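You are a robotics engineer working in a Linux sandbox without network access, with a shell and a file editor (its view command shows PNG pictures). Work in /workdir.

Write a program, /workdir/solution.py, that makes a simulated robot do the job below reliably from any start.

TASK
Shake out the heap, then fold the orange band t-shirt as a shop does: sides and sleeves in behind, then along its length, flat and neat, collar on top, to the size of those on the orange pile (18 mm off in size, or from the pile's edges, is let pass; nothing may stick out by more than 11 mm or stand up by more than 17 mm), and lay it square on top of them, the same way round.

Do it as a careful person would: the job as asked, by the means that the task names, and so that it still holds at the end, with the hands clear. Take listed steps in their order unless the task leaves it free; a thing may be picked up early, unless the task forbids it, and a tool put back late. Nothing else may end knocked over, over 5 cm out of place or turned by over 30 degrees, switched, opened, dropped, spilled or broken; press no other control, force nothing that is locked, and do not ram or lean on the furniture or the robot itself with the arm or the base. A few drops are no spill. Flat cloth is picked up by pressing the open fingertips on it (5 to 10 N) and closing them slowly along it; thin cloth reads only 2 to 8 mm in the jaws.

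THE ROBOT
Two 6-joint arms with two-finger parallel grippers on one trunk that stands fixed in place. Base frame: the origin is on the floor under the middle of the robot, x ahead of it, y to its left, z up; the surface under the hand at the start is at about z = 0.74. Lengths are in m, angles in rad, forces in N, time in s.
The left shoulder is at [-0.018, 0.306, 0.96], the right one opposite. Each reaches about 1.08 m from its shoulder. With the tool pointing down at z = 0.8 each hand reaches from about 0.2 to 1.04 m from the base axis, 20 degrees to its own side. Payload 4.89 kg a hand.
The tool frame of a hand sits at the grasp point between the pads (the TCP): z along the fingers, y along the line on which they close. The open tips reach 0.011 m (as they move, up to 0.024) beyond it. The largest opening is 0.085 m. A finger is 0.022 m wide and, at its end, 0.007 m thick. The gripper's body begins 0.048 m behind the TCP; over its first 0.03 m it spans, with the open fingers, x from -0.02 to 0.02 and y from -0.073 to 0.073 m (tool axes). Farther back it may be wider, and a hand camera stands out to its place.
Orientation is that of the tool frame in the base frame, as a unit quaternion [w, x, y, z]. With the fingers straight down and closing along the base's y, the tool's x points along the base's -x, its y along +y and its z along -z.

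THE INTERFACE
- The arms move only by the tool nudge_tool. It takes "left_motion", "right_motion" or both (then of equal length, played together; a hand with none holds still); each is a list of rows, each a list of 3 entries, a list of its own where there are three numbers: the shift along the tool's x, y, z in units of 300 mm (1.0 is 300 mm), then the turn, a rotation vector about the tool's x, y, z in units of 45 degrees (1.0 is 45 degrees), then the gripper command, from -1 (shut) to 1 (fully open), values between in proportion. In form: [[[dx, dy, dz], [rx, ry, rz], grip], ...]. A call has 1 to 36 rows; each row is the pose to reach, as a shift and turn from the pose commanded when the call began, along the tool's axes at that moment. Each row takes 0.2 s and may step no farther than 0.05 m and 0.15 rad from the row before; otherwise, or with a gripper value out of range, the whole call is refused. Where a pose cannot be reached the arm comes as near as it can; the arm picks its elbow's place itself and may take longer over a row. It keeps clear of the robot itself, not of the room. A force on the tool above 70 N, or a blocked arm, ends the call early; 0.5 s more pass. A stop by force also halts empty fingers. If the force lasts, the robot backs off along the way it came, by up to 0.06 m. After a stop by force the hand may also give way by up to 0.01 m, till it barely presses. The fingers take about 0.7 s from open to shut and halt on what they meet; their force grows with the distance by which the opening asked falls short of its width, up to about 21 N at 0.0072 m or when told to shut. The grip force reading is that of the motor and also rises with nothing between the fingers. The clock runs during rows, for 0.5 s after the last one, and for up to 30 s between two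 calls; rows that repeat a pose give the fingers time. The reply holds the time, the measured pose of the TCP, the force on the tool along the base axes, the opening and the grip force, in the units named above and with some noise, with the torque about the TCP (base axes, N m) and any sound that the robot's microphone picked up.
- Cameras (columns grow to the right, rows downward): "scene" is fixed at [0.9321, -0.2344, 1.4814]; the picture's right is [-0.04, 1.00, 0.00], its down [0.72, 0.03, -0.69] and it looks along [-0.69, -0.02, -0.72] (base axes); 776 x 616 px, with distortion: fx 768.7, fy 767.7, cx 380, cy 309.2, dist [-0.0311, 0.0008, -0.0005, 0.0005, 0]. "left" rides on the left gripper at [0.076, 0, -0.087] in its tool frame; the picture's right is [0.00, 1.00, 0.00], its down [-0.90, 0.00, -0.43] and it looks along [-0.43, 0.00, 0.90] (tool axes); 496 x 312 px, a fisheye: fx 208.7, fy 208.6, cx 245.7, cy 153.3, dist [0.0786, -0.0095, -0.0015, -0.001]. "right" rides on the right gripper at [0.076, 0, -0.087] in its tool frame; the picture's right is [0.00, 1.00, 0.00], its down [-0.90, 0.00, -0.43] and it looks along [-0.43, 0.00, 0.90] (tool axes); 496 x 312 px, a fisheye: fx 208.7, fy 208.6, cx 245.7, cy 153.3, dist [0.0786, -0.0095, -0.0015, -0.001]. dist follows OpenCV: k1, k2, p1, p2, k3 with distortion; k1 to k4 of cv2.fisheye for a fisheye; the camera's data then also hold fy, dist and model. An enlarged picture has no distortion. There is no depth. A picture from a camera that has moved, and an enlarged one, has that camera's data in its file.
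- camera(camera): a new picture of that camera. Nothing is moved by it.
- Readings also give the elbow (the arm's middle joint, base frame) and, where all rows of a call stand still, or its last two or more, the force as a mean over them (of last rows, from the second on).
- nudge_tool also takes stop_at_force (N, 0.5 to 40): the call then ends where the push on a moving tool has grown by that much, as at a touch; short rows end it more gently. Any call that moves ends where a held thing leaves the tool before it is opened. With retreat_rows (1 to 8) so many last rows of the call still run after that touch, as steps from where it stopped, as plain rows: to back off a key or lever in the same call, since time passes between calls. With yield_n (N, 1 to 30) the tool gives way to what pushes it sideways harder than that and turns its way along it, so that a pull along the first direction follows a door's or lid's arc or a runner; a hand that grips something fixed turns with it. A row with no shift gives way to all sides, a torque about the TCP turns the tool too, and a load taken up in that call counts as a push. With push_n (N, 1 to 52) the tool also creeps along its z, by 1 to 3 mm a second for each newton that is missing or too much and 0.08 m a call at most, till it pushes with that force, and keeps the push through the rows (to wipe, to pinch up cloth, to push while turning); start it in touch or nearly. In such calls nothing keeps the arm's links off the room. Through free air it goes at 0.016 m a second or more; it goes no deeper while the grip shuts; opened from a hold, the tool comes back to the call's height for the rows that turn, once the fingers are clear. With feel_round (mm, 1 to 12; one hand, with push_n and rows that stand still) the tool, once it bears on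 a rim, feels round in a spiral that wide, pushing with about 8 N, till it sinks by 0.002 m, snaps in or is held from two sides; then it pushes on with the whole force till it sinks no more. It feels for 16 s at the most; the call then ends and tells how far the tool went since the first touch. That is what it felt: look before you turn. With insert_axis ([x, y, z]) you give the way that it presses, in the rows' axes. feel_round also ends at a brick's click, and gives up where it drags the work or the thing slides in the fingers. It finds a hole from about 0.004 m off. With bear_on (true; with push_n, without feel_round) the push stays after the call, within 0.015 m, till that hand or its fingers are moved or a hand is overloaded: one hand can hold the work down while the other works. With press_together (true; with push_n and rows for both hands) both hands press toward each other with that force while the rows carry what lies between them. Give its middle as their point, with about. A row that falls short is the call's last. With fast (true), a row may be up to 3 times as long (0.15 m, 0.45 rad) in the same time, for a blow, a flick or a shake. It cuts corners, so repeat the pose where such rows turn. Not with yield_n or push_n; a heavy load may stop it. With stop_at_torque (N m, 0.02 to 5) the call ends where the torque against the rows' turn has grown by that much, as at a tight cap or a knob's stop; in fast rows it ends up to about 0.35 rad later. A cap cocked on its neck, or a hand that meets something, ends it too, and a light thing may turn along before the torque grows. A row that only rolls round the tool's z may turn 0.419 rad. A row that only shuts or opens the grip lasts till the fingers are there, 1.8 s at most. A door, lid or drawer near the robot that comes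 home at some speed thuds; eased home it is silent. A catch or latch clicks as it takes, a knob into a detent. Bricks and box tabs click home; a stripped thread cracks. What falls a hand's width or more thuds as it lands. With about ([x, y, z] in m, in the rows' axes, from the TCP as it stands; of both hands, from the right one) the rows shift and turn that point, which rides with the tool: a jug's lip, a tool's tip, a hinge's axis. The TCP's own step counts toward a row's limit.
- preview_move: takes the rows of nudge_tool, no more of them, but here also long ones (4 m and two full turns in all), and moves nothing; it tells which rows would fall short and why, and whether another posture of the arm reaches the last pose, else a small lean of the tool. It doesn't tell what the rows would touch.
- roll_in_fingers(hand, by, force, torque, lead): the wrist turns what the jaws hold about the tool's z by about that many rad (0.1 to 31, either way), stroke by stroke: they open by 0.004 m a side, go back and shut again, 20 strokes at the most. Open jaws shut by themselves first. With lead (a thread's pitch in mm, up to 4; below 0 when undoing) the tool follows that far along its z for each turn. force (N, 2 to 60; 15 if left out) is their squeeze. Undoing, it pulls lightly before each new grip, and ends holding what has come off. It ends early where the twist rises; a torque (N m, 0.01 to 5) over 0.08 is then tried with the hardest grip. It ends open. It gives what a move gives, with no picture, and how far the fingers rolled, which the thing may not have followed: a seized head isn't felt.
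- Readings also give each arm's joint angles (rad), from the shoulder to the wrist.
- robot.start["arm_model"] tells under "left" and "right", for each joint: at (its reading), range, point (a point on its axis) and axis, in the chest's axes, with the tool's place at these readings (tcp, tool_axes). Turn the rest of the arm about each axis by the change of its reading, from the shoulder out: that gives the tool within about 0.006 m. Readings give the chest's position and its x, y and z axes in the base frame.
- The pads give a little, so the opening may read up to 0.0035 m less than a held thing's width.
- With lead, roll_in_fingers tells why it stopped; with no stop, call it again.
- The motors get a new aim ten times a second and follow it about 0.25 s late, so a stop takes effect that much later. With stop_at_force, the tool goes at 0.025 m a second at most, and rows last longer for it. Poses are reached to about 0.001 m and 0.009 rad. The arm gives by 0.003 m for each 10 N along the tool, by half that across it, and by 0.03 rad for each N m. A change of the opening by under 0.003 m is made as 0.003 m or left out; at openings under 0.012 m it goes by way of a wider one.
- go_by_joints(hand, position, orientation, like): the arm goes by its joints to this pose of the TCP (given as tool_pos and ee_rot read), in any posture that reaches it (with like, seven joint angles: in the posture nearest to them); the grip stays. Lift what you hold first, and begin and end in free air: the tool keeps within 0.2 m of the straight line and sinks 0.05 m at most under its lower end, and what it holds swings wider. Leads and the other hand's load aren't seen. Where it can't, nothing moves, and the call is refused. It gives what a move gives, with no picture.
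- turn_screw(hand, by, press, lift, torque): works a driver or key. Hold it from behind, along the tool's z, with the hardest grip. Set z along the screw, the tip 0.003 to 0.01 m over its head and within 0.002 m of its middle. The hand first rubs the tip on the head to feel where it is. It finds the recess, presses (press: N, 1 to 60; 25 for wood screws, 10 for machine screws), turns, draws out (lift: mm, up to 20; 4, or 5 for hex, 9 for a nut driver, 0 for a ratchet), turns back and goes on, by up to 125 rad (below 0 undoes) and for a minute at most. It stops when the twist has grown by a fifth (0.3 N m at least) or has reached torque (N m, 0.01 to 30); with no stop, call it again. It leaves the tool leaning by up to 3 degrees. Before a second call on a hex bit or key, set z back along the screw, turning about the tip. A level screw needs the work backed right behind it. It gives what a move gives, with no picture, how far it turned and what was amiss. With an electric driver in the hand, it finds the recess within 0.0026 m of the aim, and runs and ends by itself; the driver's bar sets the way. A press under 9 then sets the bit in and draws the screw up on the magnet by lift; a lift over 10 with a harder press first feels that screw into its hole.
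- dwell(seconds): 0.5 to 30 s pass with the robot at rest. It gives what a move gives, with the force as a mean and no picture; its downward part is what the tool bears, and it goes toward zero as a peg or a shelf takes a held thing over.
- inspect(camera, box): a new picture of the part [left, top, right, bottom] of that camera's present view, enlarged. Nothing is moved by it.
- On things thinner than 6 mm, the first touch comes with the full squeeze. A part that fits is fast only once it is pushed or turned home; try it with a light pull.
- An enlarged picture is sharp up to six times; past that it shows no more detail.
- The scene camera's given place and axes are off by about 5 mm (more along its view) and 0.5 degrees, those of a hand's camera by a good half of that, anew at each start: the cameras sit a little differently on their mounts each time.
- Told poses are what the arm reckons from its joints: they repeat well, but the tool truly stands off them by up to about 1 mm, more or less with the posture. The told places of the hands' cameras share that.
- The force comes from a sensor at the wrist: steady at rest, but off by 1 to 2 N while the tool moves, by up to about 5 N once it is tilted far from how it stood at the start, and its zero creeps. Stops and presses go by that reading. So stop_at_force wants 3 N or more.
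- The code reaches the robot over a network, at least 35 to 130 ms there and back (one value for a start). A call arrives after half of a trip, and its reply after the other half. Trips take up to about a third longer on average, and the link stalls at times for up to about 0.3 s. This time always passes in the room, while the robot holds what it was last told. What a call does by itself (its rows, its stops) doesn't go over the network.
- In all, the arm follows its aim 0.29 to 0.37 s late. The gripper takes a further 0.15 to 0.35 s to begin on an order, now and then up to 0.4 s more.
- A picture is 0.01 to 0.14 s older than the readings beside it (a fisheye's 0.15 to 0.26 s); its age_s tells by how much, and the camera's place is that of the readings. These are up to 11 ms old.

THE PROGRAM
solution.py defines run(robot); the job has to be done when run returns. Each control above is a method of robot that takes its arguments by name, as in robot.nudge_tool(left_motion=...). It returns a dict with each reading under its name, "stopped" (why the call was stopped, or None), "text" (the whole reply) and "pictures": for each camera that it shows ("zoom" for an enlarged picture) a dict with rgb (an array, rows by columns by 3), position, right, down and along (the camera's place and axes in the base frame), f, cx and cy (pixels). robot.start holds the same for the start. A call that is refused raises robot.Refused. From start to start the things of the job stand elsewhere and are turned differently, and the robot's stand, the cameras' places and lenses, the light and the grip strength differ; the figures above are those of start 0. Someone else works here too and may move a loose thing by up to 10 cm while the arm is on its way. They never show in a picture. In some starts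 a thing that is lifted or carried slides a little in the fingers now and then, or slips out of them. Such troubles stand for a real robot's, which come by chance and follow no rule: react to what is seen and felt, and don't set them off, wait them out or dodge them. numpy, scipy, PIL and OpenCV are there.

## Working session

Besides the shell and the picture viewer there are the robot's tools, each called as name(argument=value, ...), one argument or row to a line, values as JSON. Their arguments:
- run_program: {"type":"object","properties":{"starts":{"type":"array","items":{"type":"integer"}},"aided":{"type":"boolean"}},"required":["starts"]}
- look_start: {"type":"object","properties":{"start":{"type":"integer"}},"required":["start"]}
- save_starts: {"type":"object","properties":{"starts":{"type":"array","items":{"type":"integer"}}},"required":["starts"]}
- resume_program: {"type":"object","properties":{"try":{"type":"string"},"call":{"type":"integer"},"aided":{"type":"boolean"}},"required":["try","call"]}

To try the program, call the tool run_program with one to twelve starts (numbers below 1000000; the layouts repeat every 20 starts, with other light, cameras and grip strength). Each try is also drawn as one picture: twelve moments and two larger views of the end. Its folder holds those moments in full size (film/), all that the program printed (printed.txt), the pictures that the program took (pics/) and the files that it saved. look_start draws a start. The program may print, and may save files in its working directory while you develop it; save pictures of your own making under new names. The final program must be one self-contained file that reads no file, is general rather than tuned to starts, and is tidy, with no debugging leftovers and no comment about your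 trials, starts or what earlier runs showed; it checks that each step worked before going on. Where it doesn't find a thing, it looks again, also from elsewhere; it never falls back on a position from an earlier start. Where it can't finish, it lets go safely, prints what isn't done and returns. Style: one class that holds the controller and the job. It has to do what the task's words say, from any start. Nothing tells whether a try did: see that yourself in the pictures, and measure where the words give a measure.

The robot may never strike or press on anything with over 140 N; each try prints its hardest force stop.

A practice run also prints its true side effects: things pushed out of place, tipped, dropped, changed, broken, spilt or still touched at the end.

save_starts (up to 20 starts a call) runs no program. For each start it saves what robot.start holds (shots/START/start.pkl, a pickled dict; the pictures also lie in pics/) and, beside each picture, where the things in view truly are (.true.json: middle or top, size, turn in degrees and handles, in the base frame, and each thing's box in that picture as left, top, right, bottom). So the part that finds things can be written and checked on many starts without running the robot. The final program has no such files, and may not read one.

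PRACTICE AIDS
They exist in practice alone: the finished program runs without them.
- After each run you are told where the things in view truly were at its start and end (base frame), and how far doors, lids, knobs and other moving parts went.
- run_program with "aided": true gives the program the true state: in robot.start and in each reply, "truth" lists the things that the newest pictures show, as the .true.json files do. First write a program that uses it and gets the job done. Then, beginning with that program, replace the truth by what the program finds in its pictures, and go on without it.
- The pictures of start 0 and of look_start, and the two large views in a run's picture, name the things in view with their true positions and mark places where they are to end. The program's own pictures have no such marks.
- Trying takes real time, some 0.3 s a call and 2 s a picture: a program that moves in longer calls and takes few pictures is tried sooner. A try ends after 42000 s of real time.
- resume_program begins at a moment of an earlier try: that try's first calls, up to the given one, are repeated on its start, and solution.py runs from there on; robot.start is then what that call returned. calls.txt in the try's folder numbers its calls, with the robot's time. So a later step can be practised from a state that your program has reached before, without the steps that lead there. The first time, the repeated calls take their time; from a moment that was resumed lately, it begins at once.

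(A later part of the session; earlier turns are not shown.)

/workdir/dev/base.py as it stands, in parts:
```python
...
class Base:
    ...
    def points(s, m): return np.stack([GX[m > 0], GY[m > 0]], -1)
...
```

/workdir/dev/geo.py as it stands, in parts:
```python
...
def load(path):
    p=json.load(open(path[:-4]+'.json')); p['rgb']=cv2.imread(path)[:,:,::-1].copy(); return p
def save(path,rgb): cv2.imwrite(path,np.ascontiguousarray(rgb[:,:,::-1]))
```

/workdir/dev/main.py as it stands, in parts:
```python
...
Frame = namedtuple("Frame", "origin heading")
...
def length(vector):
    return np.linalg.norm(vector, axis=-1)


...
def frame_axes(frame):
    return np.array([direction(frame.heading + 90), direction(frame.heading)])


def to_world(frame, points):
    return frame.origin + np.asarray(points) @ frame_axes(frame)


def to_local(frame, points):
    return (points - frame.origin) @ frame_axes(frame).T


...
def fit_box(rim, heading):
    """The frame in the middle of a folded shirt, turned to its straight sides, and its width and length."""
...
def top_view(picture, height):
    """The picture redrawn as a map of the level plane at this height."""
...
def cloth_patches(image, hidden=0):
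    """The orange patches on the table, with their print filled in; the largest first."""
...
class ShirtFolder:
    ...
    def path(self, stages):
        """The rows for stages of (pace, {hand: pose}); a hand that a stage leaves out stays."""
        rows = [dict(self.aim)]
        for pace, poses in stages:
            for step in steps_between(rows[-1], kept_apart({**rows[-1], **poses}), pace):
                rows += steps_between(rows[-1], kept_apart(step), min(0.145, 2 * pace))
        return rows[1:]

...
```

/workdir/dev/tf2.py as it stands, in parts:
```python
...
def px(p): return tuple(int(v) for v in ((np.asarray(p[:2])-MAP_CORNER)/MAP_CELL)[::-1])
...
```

```bash
cd /workdir; sed -n 820,1230p dev/main.py
```

```text
        else:
            tips.insert(0, loose_end(self.shirt))
        for tip in tips:
            for hand in ("right", "left"):
                grabs = plan_grabs({hand: tip}, places(self.clutter))
                if self.can_pinch(grabs):
                    spot = self.pinch(grabs)[hand]
                    return self.shake_and_draw_out(hand, spot)
        raise Setback("no tip of the shirt is within reach")

    def shake_and_draw_out(self, hand, spot):
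        start, end = np.array({"right": ((0.67, -0.02), (0.83, -0.61)), "left": ((0.45, -0.38), (0.88, -0.04))}[hand])
        top = np.array([0.6, -0.26])
        swing = swing_to(hand, top)
        yaw = swing + np.clip(nearest_angle(heading_of(self.aim[hand].axes[:, 1]) - 90 - swing, 0), -115, 115)

        def stage(pace, place, height):
            return pace, {hand: hand_pose(hand, place, height, yaw)}

        height = self.tip(hand)[1]
        shakes = [stage(0.14, top + (0.05, 0), 0.58), stage(0.14, top - (0.05, 0), 0.62)] * 2
        self.move(stage(GENTLE, spot, height + 0.028), stage(QUICK, (top + spot) / 2, max(0.35, height)),
                  stage(QUICK, top, 0.62), *shakes, stage(STEADY, top, 0.62))
        self.still_holding([hand])
        self.move(stage(STEADY, start, 0.61), stage(BRISK, 0.4 * start + 0.6 * end, 0.2), stage(STEADY, end, 0.02))
        self.let_go()

    def take_two(self, ways_round, to_heading, way=None):
        """Pinches the first of these pairs of tips (left, right) that the arms can take, if any."""
        for pair in ways_round:
            heading = nearest_angle(heading_of(pair[0].place - pair[1].place), 90)
            if abs(heading - 90) < 115:
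                grabs = plan_grabs(dict(zip(SIGN, pair)), places(self.clutter), to_heading - heading, way)
                if self.can_pinch(grabs):
                    return self.pinch_pair(grabs)
        return None

    def hang(self, held, over, height, to_heading, most):
        """Lifts what both hands hold till it hangs free, turning their line, and pulls it taut. Gives its span."""
        middle, heading, span = held
        parts = np.linspace(0, 1, 4 + int(abs(to_heading - heading) / 60))[1:]
        self.move((GENTLE, self.pair(middle, 0.03, heading, span)),
                  *[(BRISK, self.pair(middle + part * (over - middle), height * part ** 0.6,
                                      heading + part * (to_heading - heading), span)) for part in parts])
        self.still_holding(SIGN)
        self.move((0.01, self.pair(over, height, to_heading, max(most, span + 0.01))), stop_at_force=3)
        self.still_holding(SIGN)
        return length(self.tip("left")[0] - self.tip("right")[0]) - 0.008

    def lay_away(self, span):
        """Shakes what hangs from both hands and lays it out by drawing it away from the robot."""
        def stage(pace, x, height):
            return pace, self.pair(np.array([x, -0.28]), height, 75, span)

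        drop = 0.35 if span > 0.47 else 0.46
        self.move(stage(QUICK, 0.53, 0.48), stage(QUICK, 0.43, 0.5), stage(STEADY, 0.36, 0.5),
                  stage(0.07, max(0.36, 0.75 - drop), drop + 0.01), stage(0.07, 0.76, 0.05), stage(GENTLE, 0.82, 0.008))
        self.still_holding(SIGN)
        self.let_go()

    def lay_by_tips(self, tips):
        """Stretches the shirt between two tips and lays it down again; tells whether it could."""
        pair = sorted(tips, key=lambda tip: -tip.place @ direction(75))
        held = self.take_two([pair, pair[::-1]], 75)
        if held:
            self.lay_away(self.hang(held, np.array([0.47, -0.28]), 0.5, 75, 0.6))
        return bool(held)

    def working_frame(self):
        """Where the shirt is folded: the collar to the right, clear of the pile."""
        tree = cKDTree(self.pile_rim)
        frames = [Frame(np.array([x, -0.02]), -90.0) for x in np.arange(0.67, 0.705, 0.01)]
        return max(frames, key=lambda frame: min(0.04, tree.query(to_world(frame, outline()))[0].min()))

    def lay_by_hem(self, tips, turn_over):
        """Hangs the shirt from its hem corners and lays it out at the working place; tells whether it could."""
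        square = heading_of(tips[0].place - tips[1].place) + 90
        way = direction(nearest_angle(square, heading_of(tips[0].outward + tips[1].outward), 180))
        pair = tips if (direction(square) @ way < 0) != turn_over else tips[::-1]
        held = self.take_two([pair, pair[::-1]], 180, way)
        if not held:
            return False
        x, y = self.working_frame().origin - (0, 0.02)
        span = self.hang(held, np.array([x - 0.03, -0.22]), 0.52, 130, 0.42)
        if not 0.26 < span < 0.38:
            self.lay_away(span)
            return True

        # The left tool lies down to pass under the right arm, whose tool leans outward to lift its elbow.
        def stage(pace, place, height, left, right):
            return pace, self.pair(np.array([x, place]), height, 180, span, (0, -right), (-left, right / 2))

        far = max(-0.52, SHOULDER["left"][1] - np.sqrt(1.03 ** 2 - (x - span / 2 - SHOULDER["left"][0]) ** 2))
        self.move((BRISK, self.pair(np.array([x - 0.015, -0.2]), 0.51, 155, span, (0, -10), (-10, 0))),
                  stage(BRISK, -0.2, 0.5, 40, 30), stage(0.05, far, 0.485, 80, 36), stage(0.05, -0.3, 0.25, 45, 20),
                  stage(0.05, y - 0.06, 0.045, 8, 4), stage(GENTLE, y, 0.006, 0, 0))
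        self.still_holding(SIGN)
        self.let_go({hand: direction(90) for hand in SIGN}, 0.008)
        return True

    def regrip(self):
        """Takes the shirt by the best two tips that lie open: hem, sleeves, or else the farthest apart."""
        tips = corners_of(self.shirt)
        shape = draped_shirt(self.shirt, self.last_held) if len(self.last_held) == 2 else None
        if self.frame:
            shape = to_world(self.frame, SHIRT)
        if shape is not None:
            hem = nearest_tips(tips, shape[[0, -1]], 0.05)
            if hem and 0.24 < length(hem[0].place - hem[1].place) < 0.38 and self.lay_by_hem(
                    hem, bool(self.frame) and face_up(self.shirt, self.frame)):
                return True
            sleeves = nearest_tips(tips, shape[[3, -4]], 0.11)
            if sleeves and length(sleeves[0].place - sleeves[1].place) > 0.43 and self.lay_by_tips(sleeves):
                return True
        if len(self.last_held) == 2 and area(self.shirt) < 0.08:
            return False
        pairs = [(a, b) for i, a in enumerate(tips) for b in tips[:i] if length(a.place - b.place) > 0.4
                 and not all(any(length(tip.place - spot) < 0.09 for spot in self.last_held) for tip in (a, b))]
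        pairs.sort(key=lambda pair: -length(pair[0].place - pair[1].place))
        return any(self.lay_by_tips(pair) for pair in pairs[:3])

    def lies_ready(self, leeway):
        if not self.frame or face_up(self.shirt, self.frame):
            return False
        astray = length(to_local(self.working_frame(), to_world(self.frame, SHIRT)) - SHIRT).max()
        return astray < 0.07 and np.all(flaws(self.shirt, self.frame) < leeway * FLAT_ENOUGH)

    def spread_out(self):
        """Regrips the shirt till it lies flat and face down at the working place."""
        regrips = 0
        for _ in range(20):
            self.frame = find_hem(self.shirt) if area(self.shirt) > 0.09 else None
            if self.lies_ready(1 + 0.12 * max(0, regrips - 3)):
                return
            if regrips < 7 and self.regrip():
                regrips += 1
            else:
                self.shake_by_tip()
                regrips = 0
            self.survey()
        raise Setback("the shirt did not come to lie flat")

    # ------------------------------------------------------------ folding

    def fold_side(self, side, folded):
        """Folds one side with its sleeve onto the back, where the sides named in `folded` lie already."""
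        self.frame, _ = fit(outline(folded), self.shirt.rim, self.frame)
        crease = to_world(self.frame, SIDE_FOLDS[side])
        outward = direction(heading_of(crease[1] - crease[0]) + side * 90)
        hem_corner = to_world(self.frame, (side * extent(self.shirt, self.frame, (side, 0), 0.018), 0.018))
        edges = hem_corner, sleeve_tip(self.shirt, self.frame, side)
        grabs = {hand: grab_at(hand, edge, outward, 0.024) for hand, edge in zip(SIGN, edges)}
        held = self.pinch(grabs)
        sag = sleeve_sag(self.shirt, self.frame, side)
        held["right"] = held["right"] + sag
        parts = np.linspace(0, 1, 12)[int(length(sag) < 0.01):]
        self.move(*page_turn(grabs, held, crease[0], outward, {"left": 0.011, "right": 0.015 + 0.003 * len(folded)},
                             dict.fromkeys(SIGN, (5, 15, 30)), parts, 0.006))
        self.still_holding(SIGN)
        self.let_go({hand: -outward for hand in SIGN}, 0.02)
        self.survey(0.006)
        self.check_sides(folded + (side,))

    def check_sides(self, folded):
        model = outline(folded)
        self.frame, off = fit(model, self.shirt.rim, self.frame)
        crooked = max(abs(extent(self.shirt, self.frame, (side, 0), v) - half_width(side, v))
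                      for side in folded for v in np.arange(0.09, 0.42, 0.03))
        self.require(crooked < 0.014, "a side fold is not straight")
        self.require(off[model[:, 1] > 0.455].max() < 0.027, "the collar does not lie flat")

    def corner_grabs(self, frame, grips, step, turn):
        """Pinches of the near end of the frame by its two corners: (skew, inset, depth, lean) for each."""
        grabs = {}
        for hand, sign in SIGN.items():
            skew, inset, depth, lean = grips[hand]
            near_end = 0.03 - extent(self.shirt, frame, (0, -1), -sign * 0.05)
            u = sign * (inset - extent(self.shirt, frame, (-sign, 0), near_end))
            anchor = to_world(frame, (u, depth - extent(self.shirt, frame, (0, -1), u)))
            heading, bite = frame.heading - sign * (90 + skew), depth / np.sin(np.radians(skew))
            grabs[hand] = grab_at(hand, anchor + bite * direction(heading), direction(heading), bite,
                                  lean * direction(heading - sign * 90), step, turn - sign * 2 * (90 - skew))
        return grabs

    def follow_collar(self, hem):
        """Where the collar of the strip has got to, now that its hem was drawn to this place."""
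        local = to_local(self.frame, self.shirt.rim)
        upper, frame = local[local[:, 1] > 0.33], self.frame._replace(origin=hem)
        seen = cloth_patches(self.map_of(to_world(frame, (0, 0.38)), 0.2, 0.005))
        if seen:
            found, off = fit(upper, np.vstack([patch.rim for patch in seen]), frame)
            if np.percentile(off, 70) < 0.005:
                frame = found
        return to_world(frame, (0, upper[:, 1].max()))

    def fold_length(self):
        """Draws the strip toward the left hand by its hem and folds that over the collar."""
        self.frame, _ = fit(outline((1, -1)), self.shirt.rim, self.frame)
        grabs, back = self.corner_grabs(self.frame, HEM_GRIPS, 0.006, 0), -direction(self.frame.heading)

        # There is room for the right hand only once the left one has leaned aside.
        held = self.pinch({"left": grabs["left"]})
        grabs["left"] = grabs["left"]._replace(lean=22 * direction(self.frame.heading + 90))
        self.move((STEADY, {"left": held_pose("left", grabs["left"], held["left"], 0.003, np.eye(3), 15)}))
        held.update(self.pinch({"right": grabs["right"]}))

        def turning(shift, line, outward, parts):
            return page_turn(grabs, {hand: spot + shift * back for hand, spot in held.items()}, line, outward,
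                             dict.fromkeys(SIGN, 0.012), {"left": (22, 25, 20), "right": (15, 15, 20)}, parts, 0.016)

        hem, parts = self.frame.origin + PULL * back, np.linspace(0, 1, 15)
        self.move(*turning(0.015, hem, back, [0]), *turning(PULL, hem - 0.245 * back, back, parts[:8]))
        self.still_holding(SIGN)
        collar = self.follow_collar(hem)
        outward = unit(hem - collar)
        self.move(*turning(PULL, (collar + hem) / 2 - FOLD_ROLL * outward, outward, parts[8:]))
        self.still_holding(SIGN)
        self.let_go({hand: -outward for hand in SIGN}, 0.01)
        self.survey(0.012)
        self.frame, size = fit_box(self.shirt.rim, heading_of(-outward))
        self.require(np.abs(size - FOLDED_SIZE).max() < 0.015, "the folded shirt is not the size of the pile")

    # ------------------------------------------------------------ stacking

    def stack(self):
        """Lifts the shirt by its fold and lays it over, collar up, on the pile."""
        self.find_pile()
        frame, size = fit_box(self.shirt.rim, self.frame.heading)
        back, spin = -direction(frame.heading), nearest_angle(self.pile.heading - frame.heading - 180, 0)

        # At a far pile the left hand takes the fold nearer to its corner.
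        skew, inset, depth, lean = FOLD_GRIPS["left"]
        last_spot = to_world(self.pile, (size[0] / 2 - 0.005 - inset, -0.108))
        too_far = max(0, length(last_spot - SHOULDER["left"][:2]) - LEFT_REACH)
        grips = {**FOLD_GRIPS, "left": (skew, inset - min(too_far, 0.012), depth, lean)}
        grabs = self.corner_grabs(frame, grips, 0.007, spin)
        self.hover(VIEWPOINTS[0], 0.3)
        held = self.pinch(grabs, least=0.004)
        self.carried = True

        middle = (held["left"] + held["right"]) / 2
        u, v = to_local(frame, middle)
        goal = to_world(self.pile, (np.clip(too_far - 0.012, 0, 0.01) - u, v + size[1] / 2 - 0.116))
        drop, low, laid = size[1] / 2 - v, PILE_TOP + 0.003, yawed(spin) @ leaned(180 * back)

        def stage(spot, height, turn, *leans):
            arms = {hand: turn @ (*(held[hand] - middle), 0) for hand in SIGN}
            return GENTLE, {hand: held_pose(hand, grabs[hand], spot + arm[:2], height + arm[2], turn, lean)
                            for (hand, arm), lean in zip(arms.items(), leans)}

        def laying(slant, ahead, height, steepness):
            """The shirt rises from the pile along a line that is slanted to bring the left hand within reach."""
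            way, aside = direction(self.pile.heading + slant), direction(self.pile.heading + slant - 90)
            turn = leaned(np.interp(steepness, (30, 80), (0, SAG * slant)) * aside) @ leaned(-steepness * way) @ laid
            return stage(goal + ahead * way, low + height, turn, 62 if steepness > 30 else 50, 25)

        for slant in range(30):
            hanging = drop * np.cos(np.radians(slant)) + size[0] / 2 * np.sin(np.radians(slant))
            ahead = hanging - 0.012 - 0.0006 * slant
            if stretch("left", laying(slant, ahead, hanging + 0.03, 80)[1]["left"]) < MOST_STRETCH:
                break
        start, over = middle - 0.8 * drop * back, goal + ahead * direction(self.pile.heading + slant)
        self.move(stage(middle - 0.01 * back, 0.025, leaned(15 * back), 25, 18),
                  stage(middle - 0.3 * drop * back, 0.55 * drop, leaned(65 * back), 30, 15),
                  stage(start, drop + 0.02, leaned(90 * back), 30, 12),
                  *[stage(start + part * (over - start), low + hanging + 0.035,
                          yawed(part * (spin + slant)) @ leaned(90 * back), *leans)
                    for part, *leans in ((0.25, 30, 12), (0.5, 40, 15), (0.75, 55, 35))],
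                  laying(slant, ahead, hanging + 0.03, 80))
        self.still_holding(SIGN)
        self.move(laying(slant, ahead - 0.008, hanging - 0.005, 80), laying(slant, 0.46 * ahead, 0.55 * hanging, 60),
                  laying(slant, 0.12 * hanging, 0.2 * hanging, 30), laying(slant, 0, 0, 0))
        self.still_holding(SIGN)
        self.let_go({hand: (laid @ (*grab.outward, 0))[:2] for hand, grab in grabs.items()}, 0.008)

    def look_at_stack(self):
        self.shirt = self.look_down(self.pile.origin, 0.05)
        self.require(self.shirt, "the pile is out of sight")

    def over_pile(self, pace, spot, height, gap=WIDE_OPEN):
        """A stage with the right hand's open fingers at this spot and height on the pile."""
        return pace, {"right": hand_pose("right", to_world(self.pile, spot), PILE_TOP + height, self.pile.heading, gap=gap)}

    def slide_square(self):
        """Where the shirt hangs over one side of the pile, slides it back under two fingertips."""
        self.look_at_stack()
        left, right, _, _ = overhang(self.shirt, self.pile, self.pile_size)
        if abs(left - right) > 0.01:
            u, v = to_local(self.pile, self.shirt.rim).T
            u, half = u * np.sign(left - right), np.clip(0.33 * (left - right), -0.01, 0.01)
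            v = np.clip(v[u > u.max() - 0.005].mean(), -0.05, 0.05)
            self.move(*[self.over_pile(pace, (u, v), height) for pace, u, height in (
                (QUICK, half, 0.07), (QUICK, half, 0.07), (GENTLE, half, 0.014), (GENTLE, half, 0.011),
                (0.005, -half, 0.011), (GENTLE, -half, 0.011), (GENTLE, -half, 0.07))])

    def pat(self, spots, gap, level=0.008):
        """Presses the shirt down at these spots of the pile. The repeated rows keep the fingers from dragging."""
        self.move(self.over_pile(QUICK, spots[0], 0.09, gap),
                  *[self.over_pile(BRISK, spot, height, gap) for spot in spots
                    for height in (0.06, 0.06, level + 0.006, level, level, 0.06, 0.06)])

    def find_bumps(self):
        """How far the shirt on the pile stands up at most, and its highest spots."""
        pictures = []
        for shift in (0.035, -0.035):
            self.hover(self.pile.origin + (CAMERA_PLACE[0] + shift, shift), 0.28)
            self.reading = self.robot.dwell(seconds=0.5)
            pictures.append(self.picture(self.pile.origin, 0.18, 0.06))
        inside = filled(to_world(self.pile, np.vstack([CHEST, CHEST * (-1, 1)]))) > 0
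        level, rise = relief(pictures, inside)
        self.require(level > PILE_TOP + 0.007, "the pile has not grown")
        most, local, spots = rise.max(), to_local(self.pile, places(inside)), []
        while len(spots) < 4 and rise.max() > 0.6 * most > 0:
            spots.append(np.clip(local[rise == rise.max()][0], (-0.072, -0.1), (0.072, 0.09)))
            rise[length(local - local[rise.argmax()]) < 0.035] = 0
        return most, spots

    def smooth(self):
        """Squares the shirt with the pile and pats it flat. Gives how far it still stands up."""
        spots = [(u, -0.102) for u in (0.012, -0.012, -0.04, 0.04)]
        spots += [(u, v) for v, both in ((-0.065, (0.036, -0.012)), (-0.025, (-0.036, 0.012)),
                                         (0.015, (0.036, -0.012)), (0.055, (-0.036, 0.012))) for u in both]
        self.slide_square()
        self.pat(spots, WIDE_OPEN)
        self.slide_square()
        for rounds_left in reversed(range(4)):
            stands_up, spots = self.find_bumps()
            if stands_up < 0.007 or not rounds_left:
                return stands_up
            self.pat(spots, 0.025, 0.007)

    def faults(self, stands_up):
        """Measures the shirt on the pile. Gives what is wrong with it, in words."""
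        self.look_at_stack()
        self.require(len(self.shirt.printed) > 200, "the print is not on top")
        passes = overhang(self.shirt, self.pile, self.pile_size + ROUNDED_EDGES).max()
        sticks_out = overhang(self.shirt, *fit_box(self.shirt.rim, self.pile.heading)).max()
        findings = {f"it passes the pile's edge by {1000 * passes:.0f} mm": passes > OFF_PILE,
                    f"it sticks out by {1000 * sticks_out:.0f} mm": sticks_out > STICKS_OUT,
                    f"it stands up by {1000 * stands_up:.0f} mm": stands_up > STANDS_UP}
        print("The shirt is on the pile:", ", ".join(findings))
        return [words for words, too_much in findings.items() if too_much]

    def take_off_pile(self):
        """Picks the shirt off the pile by its chest and draws it out on the table."""
        grab = grab_at("right", to_world(self.pile, (0.017, 0.03)), direction(self.pile.heading + 90), 0.034)
        self.shake_and_draw_out("right", self.pinch({"right": grab}, PILE_TOP + 0.008)["right"])

    # ------------------------------------------------------------ the job

    def put_down(self):
        """Gets the shirt back onto the table from wherever a step broke off."""
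        aloft = [hand for hand in SIGN if self.holds(hand) and self.tip(hand)[1] > 0.1]
        if not aloft:
            return self.let_go()
        keep, other = ("right", "left") if "right" in aloft else ("left", "right")
        self.move((STEADY, {other: self.aim[other]._replace(gap=WIDE_OPEN)}),
                  (QUICK, {other: hand_pose(other, (0.5, 0.3 if other == "left" else -0.72), 0.35, 0, gap=WIDE_OPEN)}))
        self.shake_and_draw_out(keep, self.tip(keep)[0])

    def fold_and_stack(self):
        """Goes through the steps. A missed pinch is tried again; any other setback starts them over."""
        steps = [self.spread_out, lambda: self.fold_side(1, ()), lambda: self.fold_side(-1, (1,)),
                 self.fold_length, self.stack]
        done = misses = 0
        for tries_left in reversed(range(12)):
            try:
                self.put_down()
                self.survey()
                for step in steps[done:]:
                    step()
                    done, misses = done + 1, 0
                return
            except self.troubles as trouble:
                if not tries_left or self.elapsed() > TIME_ALLOWED:
                    raise
                print("Setback:", trouble)
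                misses += 1
                if misses > 2 or not isinstance(trouble, Missed):
                    done = misses = 0

    def work(self):
        """Does the job, and over again if the result has faults. Gives the faults that remain."""
        self.find_pile()
        self.align_camera()
        for tries_left in reversed(range(ATTEMPTS)):
            self.fold_and_stack()
            try:
                faults = self.faults(self.smooth())
            except self.troubles as trouble:
                faults = [str(trouble)]
            if not faults or not tries_left or self.elapsed() > LAST_NEW_START:
                return faults
            print("Folding again:", "; ".join(faults))

    def run(self):
        try:
            faults = self.work()
        except self.troubles as trouble:
            faults = [str(trouble)]
            for step in (self.put_down, self.let_go, lambda: self.hover(VIEWPOINTS[0])):
                with contextlib.suppress(*self.troubles):
                    step()
        print("Not done, the shirt is not neatly on the pile: " + "; ".join(faults) if faults else "Done.")


def run(robot):
    ShirtFolder(robot).run()
```

```bash
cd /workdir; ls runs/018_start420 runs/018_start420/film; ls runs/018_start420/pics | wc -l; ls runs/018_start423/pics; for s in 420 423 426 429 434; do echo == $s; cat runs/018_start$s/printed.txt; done
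```

```text
runs/018_start420:
calls.txt
film
film.png
pics
printed.txt
solution.py

runs/018_start420/film:
00_0s.png
01_41s.png
02_80s.png
03_106s.png
04_156s.png
05_228s.png
06_315s.png
07_445s.png
08_615s.png
09_720s.png
10_848s.png
11_956s.png
228
000_left.json
000_left.png
000_right.json
000_right.png
000_scene.json
000_scene.png
002_zoom.json
002_zoom.png
004_zoom.json
004_zoom.png
008_zoom.json
008_zoom.png
012_zoom.json
012_zoom.png
013_zoom.json
013_zoom.png
023_zoom.json
023_zoom.png
024_zoom.json
024_zoom.png
037_zoom.json
037_zoom.png
038_zoom.json
038_zoom.png
050_zoom.json
050_zoom.png
051_zoom.json
051_zoom.png
064_zoom.json
064_zoom.png
065_zoom.json
065_zoom.png
073_zoom.json
073_zoom.png
074_zoom.json
074_zoom.png
082_zoom.json
082_zoom.png
083_zoom.json
083_zoom.png
092_zoom.json
092_zoom.png
097_zoom.json
097_zoom.png
098_zoom.json
098_zoom.png
100_zoom.json
100_zoom.png
111_zoom.json
111_zoom.png
119_zoom.json
119_zoom.png
122_zoom.json
122_zoom.png
125_zoom.json
125_zoom.png
130_zoom.json
130_zoom.png
133_zoom.json
133_zoom.png
135_zoom.json
135_zoom.png
== 420
The shirt is on the pile: it passes the pile's edge by 20 mm, it sticks out by 3 mm, it stands up by 6 mm
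Folding again: it passes the pile's edge by 20 mm
Setback: a pinch did not take the cloth
Setback: a pinch did not take the cloth
Setback: a pinch did not take the cloth
The shirt is on the pile: it passes the pile's edge by 16 mm, it sticks out by 12 mm, it stands up by 8 mm
Not done, the shirt is not neatly on the pile: it sticks out by 12 mm
== 423
The shirt is on the pile: it passes the pile's edge by 13 mm, it sticks out by 6 mm, it stands up by 6 mm
Done.
== 426
The shirt is on the pile: it passes the pile's edge by 31 mm, it sticks out by 8 mm, it stands up by 10 mm
Folding again: it passes the pile's edge by 31 mm
The shirt is on the pile: it passes the pile's edge by 20 mm, it sticks out by 13 mm, it stands up by 9 mm
Not done, the shirt is not neatly on the pile: it passes the pile's edge by 20 mm; it sticks out by 13 mm
== 429
The shirt is on the pile: it passes the pile's edge by 12 mm, it sticks out by 12 mm, it stands up by 8 mm
Folding again: it sticks out by 12 mm
The shirt is on the pile: it passes the pile's edge by 12 mm, it sticks out by 5 mm, it stands up by 6 mm
Done.
== 434
Setback: a side fold is not straight
The shirt is on the pile: it passes the pile's edge by 21 mm, it sticks out by 3 mm, it stands up by 6 mm
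Folding again: it passes the pile's edge by 21 mm
The shirt is on the pile: it passes the pile's edge by 12 mm, it sticks out by 3 mm, it stands up by 6 mm
Done.
```

```bash
cd /workdir; cat dev/geo.py | head -60; cat dev/ov.py; cat dev/tile.py; ls shots | head -30; cat shots/0/pics/000_scene.true.json 2>/dev/null | head -60
```

```text
import numpy as np, cv2, json, pickle
def project(pic, P):
    P=np.asarray(P,float); d=P-np.asarray(pic['position'])
    x=d@np.asarray(pic['right']); y=d@np.asarray(pic['down']); z=d@np.asarray(pic['along'])
    k=pic.get('dist'); model=pic.get('model')
    if model=='fisheye':
        r=np.hypot(x,y)+1e-12; t=np.arctan2(r,z); t2=t*t
        s=t*(1+t2*(k[0]+t2*(k[1]+t2*(k[2]+t2*k[3]))))/r
        u,v=x*s,y*s; ok=t<1.3
    else:
        ok=z>0.02; z=np.where(ok,z,1); u,v=x/z,y/z
        if k is not None:
            r2=u*u+v*v; g=1+r2*(k[0]+r2*(k[1]+r2*k[4])); ok=ok&(r2<1.5)
            u,v=u*g+2*k[2]*u*v+k[3]*(r2+2*u*u), v*g+k[2]*(r2+2*v*v)+2*k[3]*u*v
    U=np.stack([pic['cx']+pic['f']*u,pic['cy']+pic.get('fy',pic['f'])*v],-1)
    return np.where(ok[...,None],U,-1e4)
def ortho(pic,z=0.742,x0=0.15,x1=1.25,y0=-1.0,y1=0.2,res=0.002):
    X,Y=np.meshgrid(np.arange(x0,x1,res),np.arange(y0,y1,res),indexing='ij')
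    U=project(pic,np.stack([X,Y,np.full_like(X,z)],-1)).astype(np.float32)
    return cv2.remap(pic['rgb'],U[...,0],U[...,1],cv2.INTER_LINEAR)
def grid(im,x0=0.15,y0=-1.0,res=0.002,step=0.1):
    im=im.copy(); h,w=im.shape[:2]
    for x in np.arange(np.ceil(x0/step)*step,x0+h*res,step):
        r=int(round((x-x0)/res)); cv2.line(im,(0,r),(8,r),(0,255,0),1); cv2.putText(im,f'{x:.1f}',(10,r+4),0,0.35,(0,255,0))
        for y in np.arange(np.ceil(y0/step)*step,y0+w*res,step):
            c=int(round((y-y0)/res)); cv2.drawMarker(im,(c,r),(0,160,255),cv2.MARKER_CROSS,4,1)
    for y in np.arange(np.ceil(y0/step)*step,y0+w*res,step):
        c=int(round((y-y0)/res)); cv2.putText(im,f'{y:.1f}',(c-12,12),0,0.35,(0,255,0))
    return im
def load(path):
    p=json.load(open(path[:-4]+'.json')); p['rgb']=cv2.imread(path)[:,:,::-1].copy(); return p
def save(path,rgb): cv2.imwrite(path,np.ascontiguousarray(rgb[:,:,::-1]))
import sys,glob,pickle,cv2,numpy as np
sys.path.insert(0,'/workdir/dev')
import main as M
from geo import save
# ov.py run cols [starts]: end picture in the true pile frame (collar up, left on the left)
def warp(p,F,h,half,cell):
    lens=np.array([[p["f"],0,p["cx"]],[0,p["f"],p["cy"]],[0,0,1]]); axes=np.array([p["right"],p["down"],p["along"]]); u,v=M.frame_axes(F)
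    corner=np.array([*M.to_world(F,(half,half)),0.74+h])-p["position"]; plane=np.column_stack([(*(-cell*u),0),(*(-cell*v),0),corner]); n=int(2*half/cell)
    return cv2.warpPerspective(p["rgb"],lens@axes@plane,(n,n),flags=cv2.INTER_LINEAR|cv2.WARP_INVERSE_MAP)
run,cols=sys.argv[1][:3],int(sys.argv[2]); names=sys.argv[1][4:].split(',') if sys.argv[1][4:] else ['end']; out=[]; half,cell=0.156,0.0008
for d,name in [(d,n) for d in sorted(glob.glob(f'/workdir/runs/{run}_start*')) for n in names]:
    if len(sys.argv)>3 and d[-3:] not in sys.argv[3:]: continue
    try: D=pickle.load(open(f'{d}/{name}.pkl','rb'))
    except OSError: continue
    t=D['true_pile']; F=M.Frame(np.array(t['centre'][:2]),t['yaw']+90)
    p=dict(D['pic']); p['position']=np.array(p['position'])+D['shift']*(-1,1,-1)
    im=warp(p,F,0.053,half,cell); px=lambda P:np.round((half-M.to_local(F,np.array(P)[:,:2]))/cell).astype(np.int32)
    cv2.polylines(im,[px(M.to_world(F,np.array([(1,1),(1,-1),(-1,-1),(-1,1)])*(0.1075,0.122)))],True,(255,255,255))
    cv2.polylines(im,[px(D['rim'])],True,(0,255,0)); cv2.polylines(im,[px(D['truth']['corners'])],True,(0,255,255))
    for q in px(D['truth']['own_corners']+[D['truth']['neck']]): cv2.circle(im,tuple(q.tolist()),3,(0,0,255),-1)
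    if D['shirt']:
        L=M.to_local(F,D['shirt'][1]); Fb,size=M.fit_box(D['shirt'][1],F.heading)
        print(d[-3:],name,'ext',np.round(1000*L.min(0)),np.round(1000*L.max(0)),'box',np.round(1000*M.to_local(F,Fb.origin)),round(Fb.heading-F.heading,1),np.round(1000*size),'pile',np.round(1000*M.to_local(F,D['pile'][0])),round(D['pile'][1]-F.heading,1),np.round(1000*D['size']),'cen',np.round(1000*M.to_local(F,np.array(D['truth']['centre'][:2]))),'top',round(1000*(D['truth']['top_z']-.781)))
    cv2.putText(im,d[-3:]+' '+name,(3,14),0,0.5,(255,255,255),1); out.append(im)
out+=[out[0]*0]*(-len(out)%cols); save('/workdir/dev/o.png',np.vstack([np.hstack(out[i:i+cols]) for i in range(0,len(out),cols)]))
import sys,cv2,numpy as np,os
# tile.py cols size files...
cols,size=int(sys.argv[1]),int(sys.argv[2]); ims=[]
for f in sys.argv[3:]:
    im=cv2.imread(f); k=size/max(im.shape[:2]); im=cv2.resize(im,None,fx=k,fy=k,interpolation=cv2.INTER_AREA); o=np.zeros((size,size,3),np.uint8); o[:im.shape[0],:im.shape[1]]=im[:size,:size]
    cv2.putText(o,f.split('start')[-1].replace('/pics/',':')[:-4],(3,14),0,0.45,(0,255,255),1); ims.append(o)
ims+=[ims[0]*0]*(-len(ims)%cols)
cv2.imwrite('/workdir/dev/o.png',np.vstack([np.hstack(ims[i:i+cols]) for i in range(0,len(ims),cols)]))
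0
1
10
11
12
13
14
15
16
17
18
19
2
3
4
5
6
7
8
9
{"time_s": 0.0, "things": [{"name": "orange band t-shirt", "centre": [0.519, -0.33, 0.775], "corners": [[0.411, -0.262, 0.744], [0.491, -0.43, 0.746], [0.617, -0.395, 0.75], [0.557, -0.245, 0.75]], "top_z": 0.868, "own_corners": [[0.438, -0.325, 0.742], [0.514, -0.307, 0.741], [0.536, -0.428, 0.741], [0.458, -0.257, 0.743]], "lies_open": 0.17, "neck": [0.61, -0.382, 0.741], "box": [195, 414, 388, 591]}, {"name": "folded orange t-shirt", "centre": [0.42, -0.708, 0.771], "size": [0.215, 0.244, 0.021], "yaw": -90.0, "tilt": 0, "foot_top_z": [0.761, 0.781], "box": [-21, 331, 89, 502]}, {"name": "folded orange t-shirt", "centre": [0.429, -0.705, 0.75], "size": [0.215, 0.244, 0.021], "yaw": -93.0, "tilt": 0, "foot_top_z": [0.738, 0.762], "box": [-21, 354, 100, 519]}, {"name": "red patch lead", "centre": [0.45, 0.046, 0.743], "corners": [[0.352, 0.059, 0.747], [0.352, 0.031, 0.747], [0.543, 0.04, 0.742], [0.541, 0.056, 0.742]], "top_z": 0.747, "box": [608, 388, 669, 537]}, {"name": "red patch plug", "centre": [0.317, 0.031, 0.747], "size": [0.014, 0.014, 0.074], "yaw": -100.0, "tilt": 90, "foot_top_z": [0.74, 0.754], "box": [598, 343, 613, 391]}, {"name": "red patch plug", "centre": [0.317, 0.059, 0.747], "size": [0.014, 0.014, 0.074], "yaw": -134.0, "tilt": 90, "foot_top_z": [0.74, 0.754], "box": [619, 344, 637, 391]}, {"name": "yellow patch plug", "centre": [0.657, -0.781, 0.747], "size": [0.014, 0.014, 0.074], "yaw": -101.0, "tilt": 90, "foot_top_z": [0.74, 0.754]}]}
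```

View /workdir/runs/018_start426/film.png

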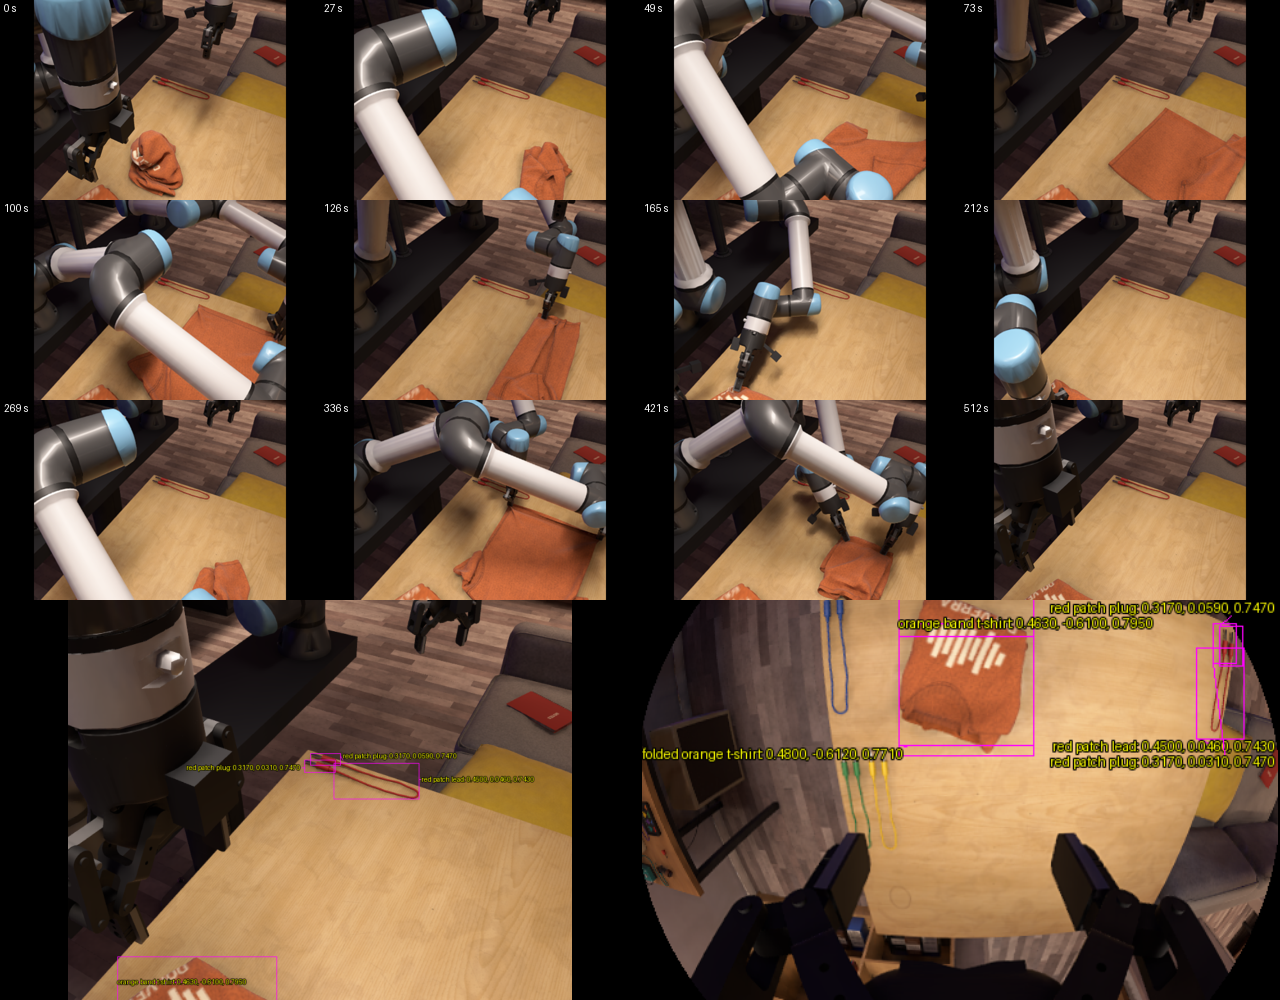

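```bash
cd /workdir; cat runs/018_start423/calls.txt | cut -c1-150 | tail -50; cat runs/018_start423/pics/$(ls runs/018_start423/pics | tail -2 | head -1)
```

```text
58 115.5 s nudge_tool
59 117.6 s nudge_tool
60 120.6 s nudge_tool
61 123.3 s nudge_tool
62 126.2 s nudge_tool
63 126.3 s inspect
64 126.6 s inspect
65 129.3 s nudge_tool
66 131.5 s nudge_tool
67 132.6 s nudge_tool
68 134.7 s nudge_tool
69 137.5 s nudge_tool
70 141.7 s nudge_tool
71 141.9 s inspect
72 145.2 s nudge_tool
73 147.8 s nudge_tool
74 151.0 s nudge_tool
75 151.2 s inspect
76 151.4 s inspect
77 154.0 s nudge_tool
78 154.1 s inspect
79 155.7 s nudge_tool
80 157.7 s nudge_tool
81 159.8 s nudge_tool
82 166.8 s nudge_tool
83 170.2 s nudge_tool
84 177.8 s nudge_tool
85 181.1 s nudge_tool
86 181.2 s inspect
87 185.3 s nudge_tool
88 193.3 s nudge_tool
89 201.3 s nudge_tool
90 204.8 s nudge_tool
91 206.3 s nudge_tool
92 206.5 s inspect
93 207.7 s nudge_tool
94 208.8 s dwell
95 209.0 s inspect
96 209.9 s nudge_tool
97 211.1 s dwell
98 211.2 s inspect
99 218.4 s nudge_tool
100 220.1 s nudge_tool
101 221.3 s dwell
102 221.4 s inspect
103 222.3 s nudge_tool
104 223.5 s dwell
105 223.7 s inspect
106 225.3 s nudge_tool
107 225.4 s inspect
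{"position": [0.4506, -0.6478, 1.2866], "right": [-0.0028, 1.0, -0.0014], "down": [0.9044, 0.0032, 0.4267], "along": [0.4267, -0.0, -0.9044], "f": 424.9, "cx": 247.0, "cy": 482.2, "age_s": 0.182}
```

```bash
cd /workdir; cat > dev/ov2.py <<'EOF'
import sys,glob,json,cv2,numpy as np
sys.path.insert(0,'/workdir/dev')
import main as M
from geo import save,load
def warp(p,F,h,half,cell):
    lens=np.array([[p["f"],0,p["cx"]],[0,p["f"],p["cy"]],[0,0,1]]); axes=np.array([p["right"],p["down"],p["along"]]); u,v=M.frame_axes(F)
    corner=np.array([*M.to_world(F,(half,half)),0.74+h])-p["position"]; plane=np.column_stack([(*(-cell*u),0),(*(-cell*v),0),corner]); n=int(2*half/cell)
    return cv2.warpPerspective(p["rgb"],lens@axes@plane,(n,n),flags=cv2.INTER_LINEAR|cv2.WARP_INVERSE_MAP)
def true_pile(k):
    T=json.load(open(f'/workdir/shots/{k%20}/pics/000_scene.true.json'))['things']
    for cam in ('right','left'):
        T+=json.load(open(f'/workdir/shots/{k%20}/pics/000_{cam}.true.json'))['things']
    t=max([t for t in T if t['name']=='folded orange t-shirt'],key=lambda t:t['centre'][2])
    return M.Frame(np.array(t['centre'][:2]),t['yaw']+90)
def downs(d):
    out=[]
    for f in sorted(glob.glob(d+'/pics/*_zoom.png')):
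        j=json.load(open(f[:-4]+'.json'))
        if abs(j['position'][2]-1.2866)<0.006: out.append(f)
    return out
def patch_of(p,F,h):
    P=M.cloth_patches(M.top_view(p,h)); return min(P,key=lambda q:M.length(q.points.mean(0)-F.origin))
def shift_of(fs,F):
    a,b=[load(f) for f in fs[:2]]
    A,B=[M.fit_box(patch_of(p,F,0.03).rim,F.heading)[0] for p in (a,b)]
    return (B.origin-A.origin)/2
if __name__=='__main__':
    run,cols,cell=sys.argv[1],int(sys.argv[2]),float(sys.argv[3]); sel=sys.argv[4]; out=[]; half=0.16
    for d in sorted(glob.glob(f'/workdir/runs/{run}_start*')):
        k=int(d.split('start')[1])
        if len(sys.argv)>5 and str(k) not in sys.argv[5:]: continue
        F=true_pile(k); fs=downs(d); e=shift_of(fs,F)
        use=fs[2:] if sel=='all' else [fs[int(i)] for i in sel.split(',')]
        for f in use:
            p=load(f); p['position']=np.array(p['position'])+(*e,0)
            im=warp(p,F,0.05,half,cell); px=lambda P:np.round((half-M.to_local(F,np.array(P)[:,:2]))/cell).astype(np.int32)
            cv2.polylines(im,[px(M.to_world(F,np.array([(1,1),(1,-1),(-1,-1),(-1,1)])*(0.1075,0.122)))],True,(255,255,255))
            q=patch_of(p,F,0.05); L=M.to_local(F,q.rim); Fb,size=M.fit_box(q.rim,F.heading)
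            print(k,f[-12:-9],'hd',round(F.heading),'ext',np.round(1000*L.min(0)),np.round(1000*L.max(0)),'box',np.round(1000*M.to_local(F,Fb.origin)),round(Fb.heading-F.heading,1),np.round(1000*size))
            cv2.putText(im,f'{k} {f[-12:-9]}',(3,14),0,0.5,(255,255,255),1); out.append(im)
    out+=[out[0]*0]*(-len(out)%cols); save('/workdir/dev/o.png',np.vstack([np.hstack(out[i:i+cols]) for i in range(0,len(out),cols)]))
EOF
python3 dev/ov2.py 018 4 0.0008 -1
```

```text
420 507 hd 0 ext [-104. -122.] [118. 130.] box [ 5. -1.] 0.8 [220. 240.]
423 135 hd 17 ext [-107. -115.] [122. 127.] box [8. 4.] -1.4 [224. 234.]
424 175 hd 11 ext [-105. -125.] [101. 126.] box [-1.  1.] -1.6 [203. 243.]
426 293 hd -20 ext [ -96. -127.] [133. 112.] box [ 15. -10.] 10.1 [216. 247.]
428 151 hd -16 ext [-101. -126.] [124. 113.] box [10. -8.] 1.4 [221. 236.]
429 322 hd -6 ext [ -98. -115.] [117. 117.] box [ 7. -0.] 3.0 [210. 230.]
430 151 hd -5 ext [ -98. -117.] [114. 124.] box [8. 2.] 0.1 [209. 234.]
431 151 hd 0 ext [-102. -127.] [114. 129.] box [ 6. -4.] 0.3 [212. 247.]
434 440 hd -7 ext [-104. -131.] [116. 110.] box [  8. -10.] -1.7 [217. 232.]
435 132 hd 15 ext [ -97. -115.] [110. 135.] box [6. 7.] 0.7 [204. 239.]
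437 117 hd -16 ext [ -99. -127.] [113. 125.] box [ 6. -2.] 2.5 [210. 250.]
438 154 hd 19 ext [-101. -129.] [111. 115.] box [ 5. -7.] -0.3 [209. 239.]
```

View /workdir/dev/o.png

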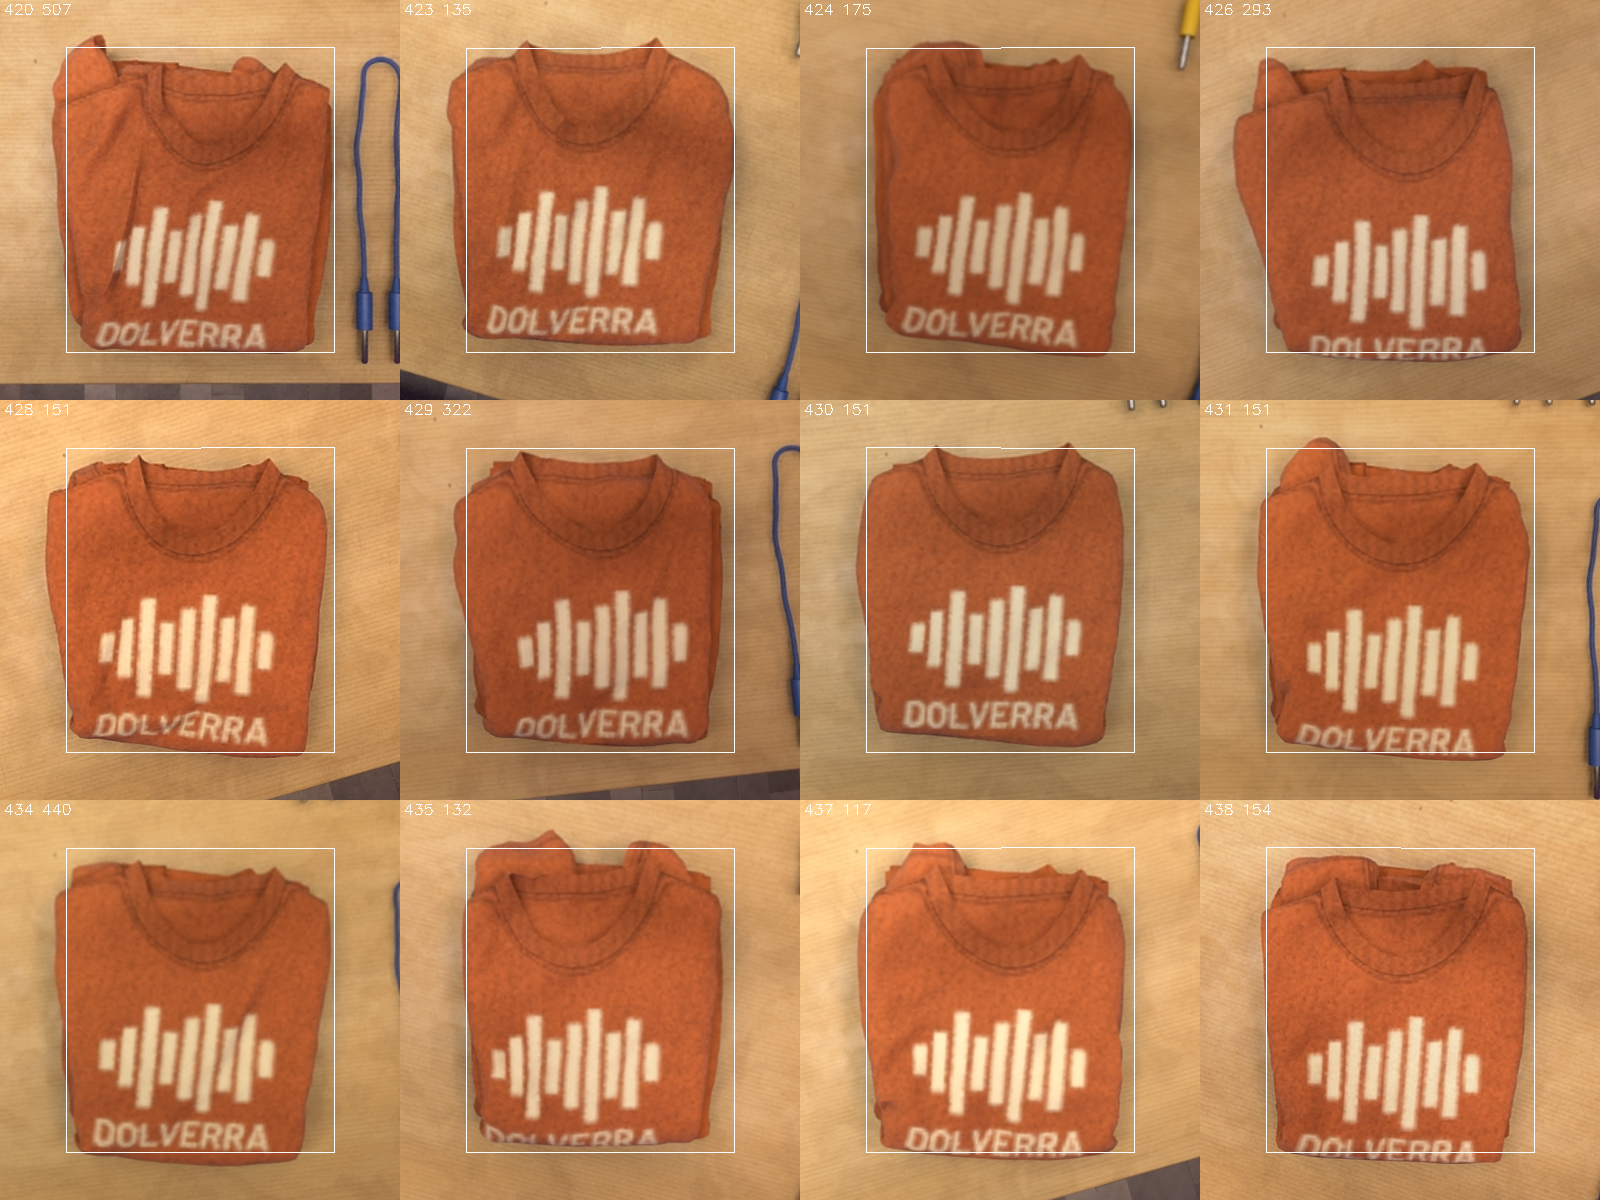

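```bash
cd /workdir; python3 dev/ov2.py 018 4 0.0008 all 420 426
```

```text
420 099 hd 0 ext [-100. -114.] [102. 114.] box [0. 0.] -0.3 [200. 224.]
420 110 hd 0 ext [-104. -118.] [136. 120.] box [ 9. -0.] 7.3 [233. 246.]
420 118 hd 0 ext [-100. -120.] [132. 122.] box [11. -2.] 3.7 [228. 242.]
420 144 hd 0 ext [-108. -120.] [126. 120.] box [ 8. -2.] 1.6 [230. 239.]
420 247 hd 0 ext [-102. -118.] [ 98. 112.] box [-1. -3.] -1.6 [201. 224.]
420 257 hd 0 ext [-104. -118.] [ 98. 112.] box [-2. -2.] -1.8 [201. 224.]
420 267 hd 0 ext [-104. -118.] [ 98. 112.] box [-2. -2.] -1.8 [201. 224.]
420 461 hd 0 ext [-104. -118.] [ 98. 112.] box [-2. -3.] -1.8 [200. 223.]
420 469 hd 0 ext [-104. -118.] [126. 126.] box [ 6. -0.] 4.5 [227. 243.]
420 476 hd 0 ext [-102. -122.] [118. 126.] box [ 7. -2.] 0.7 [218. 237.]
420 507 hd 0 ext [-104. -122.] [118. 130.] box [ 5. -1.] 0.8 [220. 240.]
426 100 hd -20 ext [-101. -116.] [101. 110.] box [-0. -3.] 0.2 [199. 223.]
426 110 hd -20 ext [ -95. -117.] [152. 111.] box [13. -2.] 15.8 [235. 250.]
426 118 hd -20 ext [ -99. -124.] [143. 109.] box [12. -8.] 11.2 [227. 248.]
426 152 hd -20 ext [-104. -122.] [136. 112.] box [ 9. -6.] 9.3 [231. 246.]
426 245 hd -20 ext [ -95. -116.] [109. 109.] box [ 5. -3.] 2.1 [199. 223.]
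426 254 hd -20 ext [-100. -117.] [138. 111.] box [17. -2.] 12.6 [219. 238.]
426 261 hd -20 ext [ -97. -128.] [135. 108.] box [ 17. -10.] 11.5 [215. 244.]
426 293 hd -20 ext [ -96. -127.] [133. 112.] box [ 15. -10.] 10.1 [216. 247.]
```

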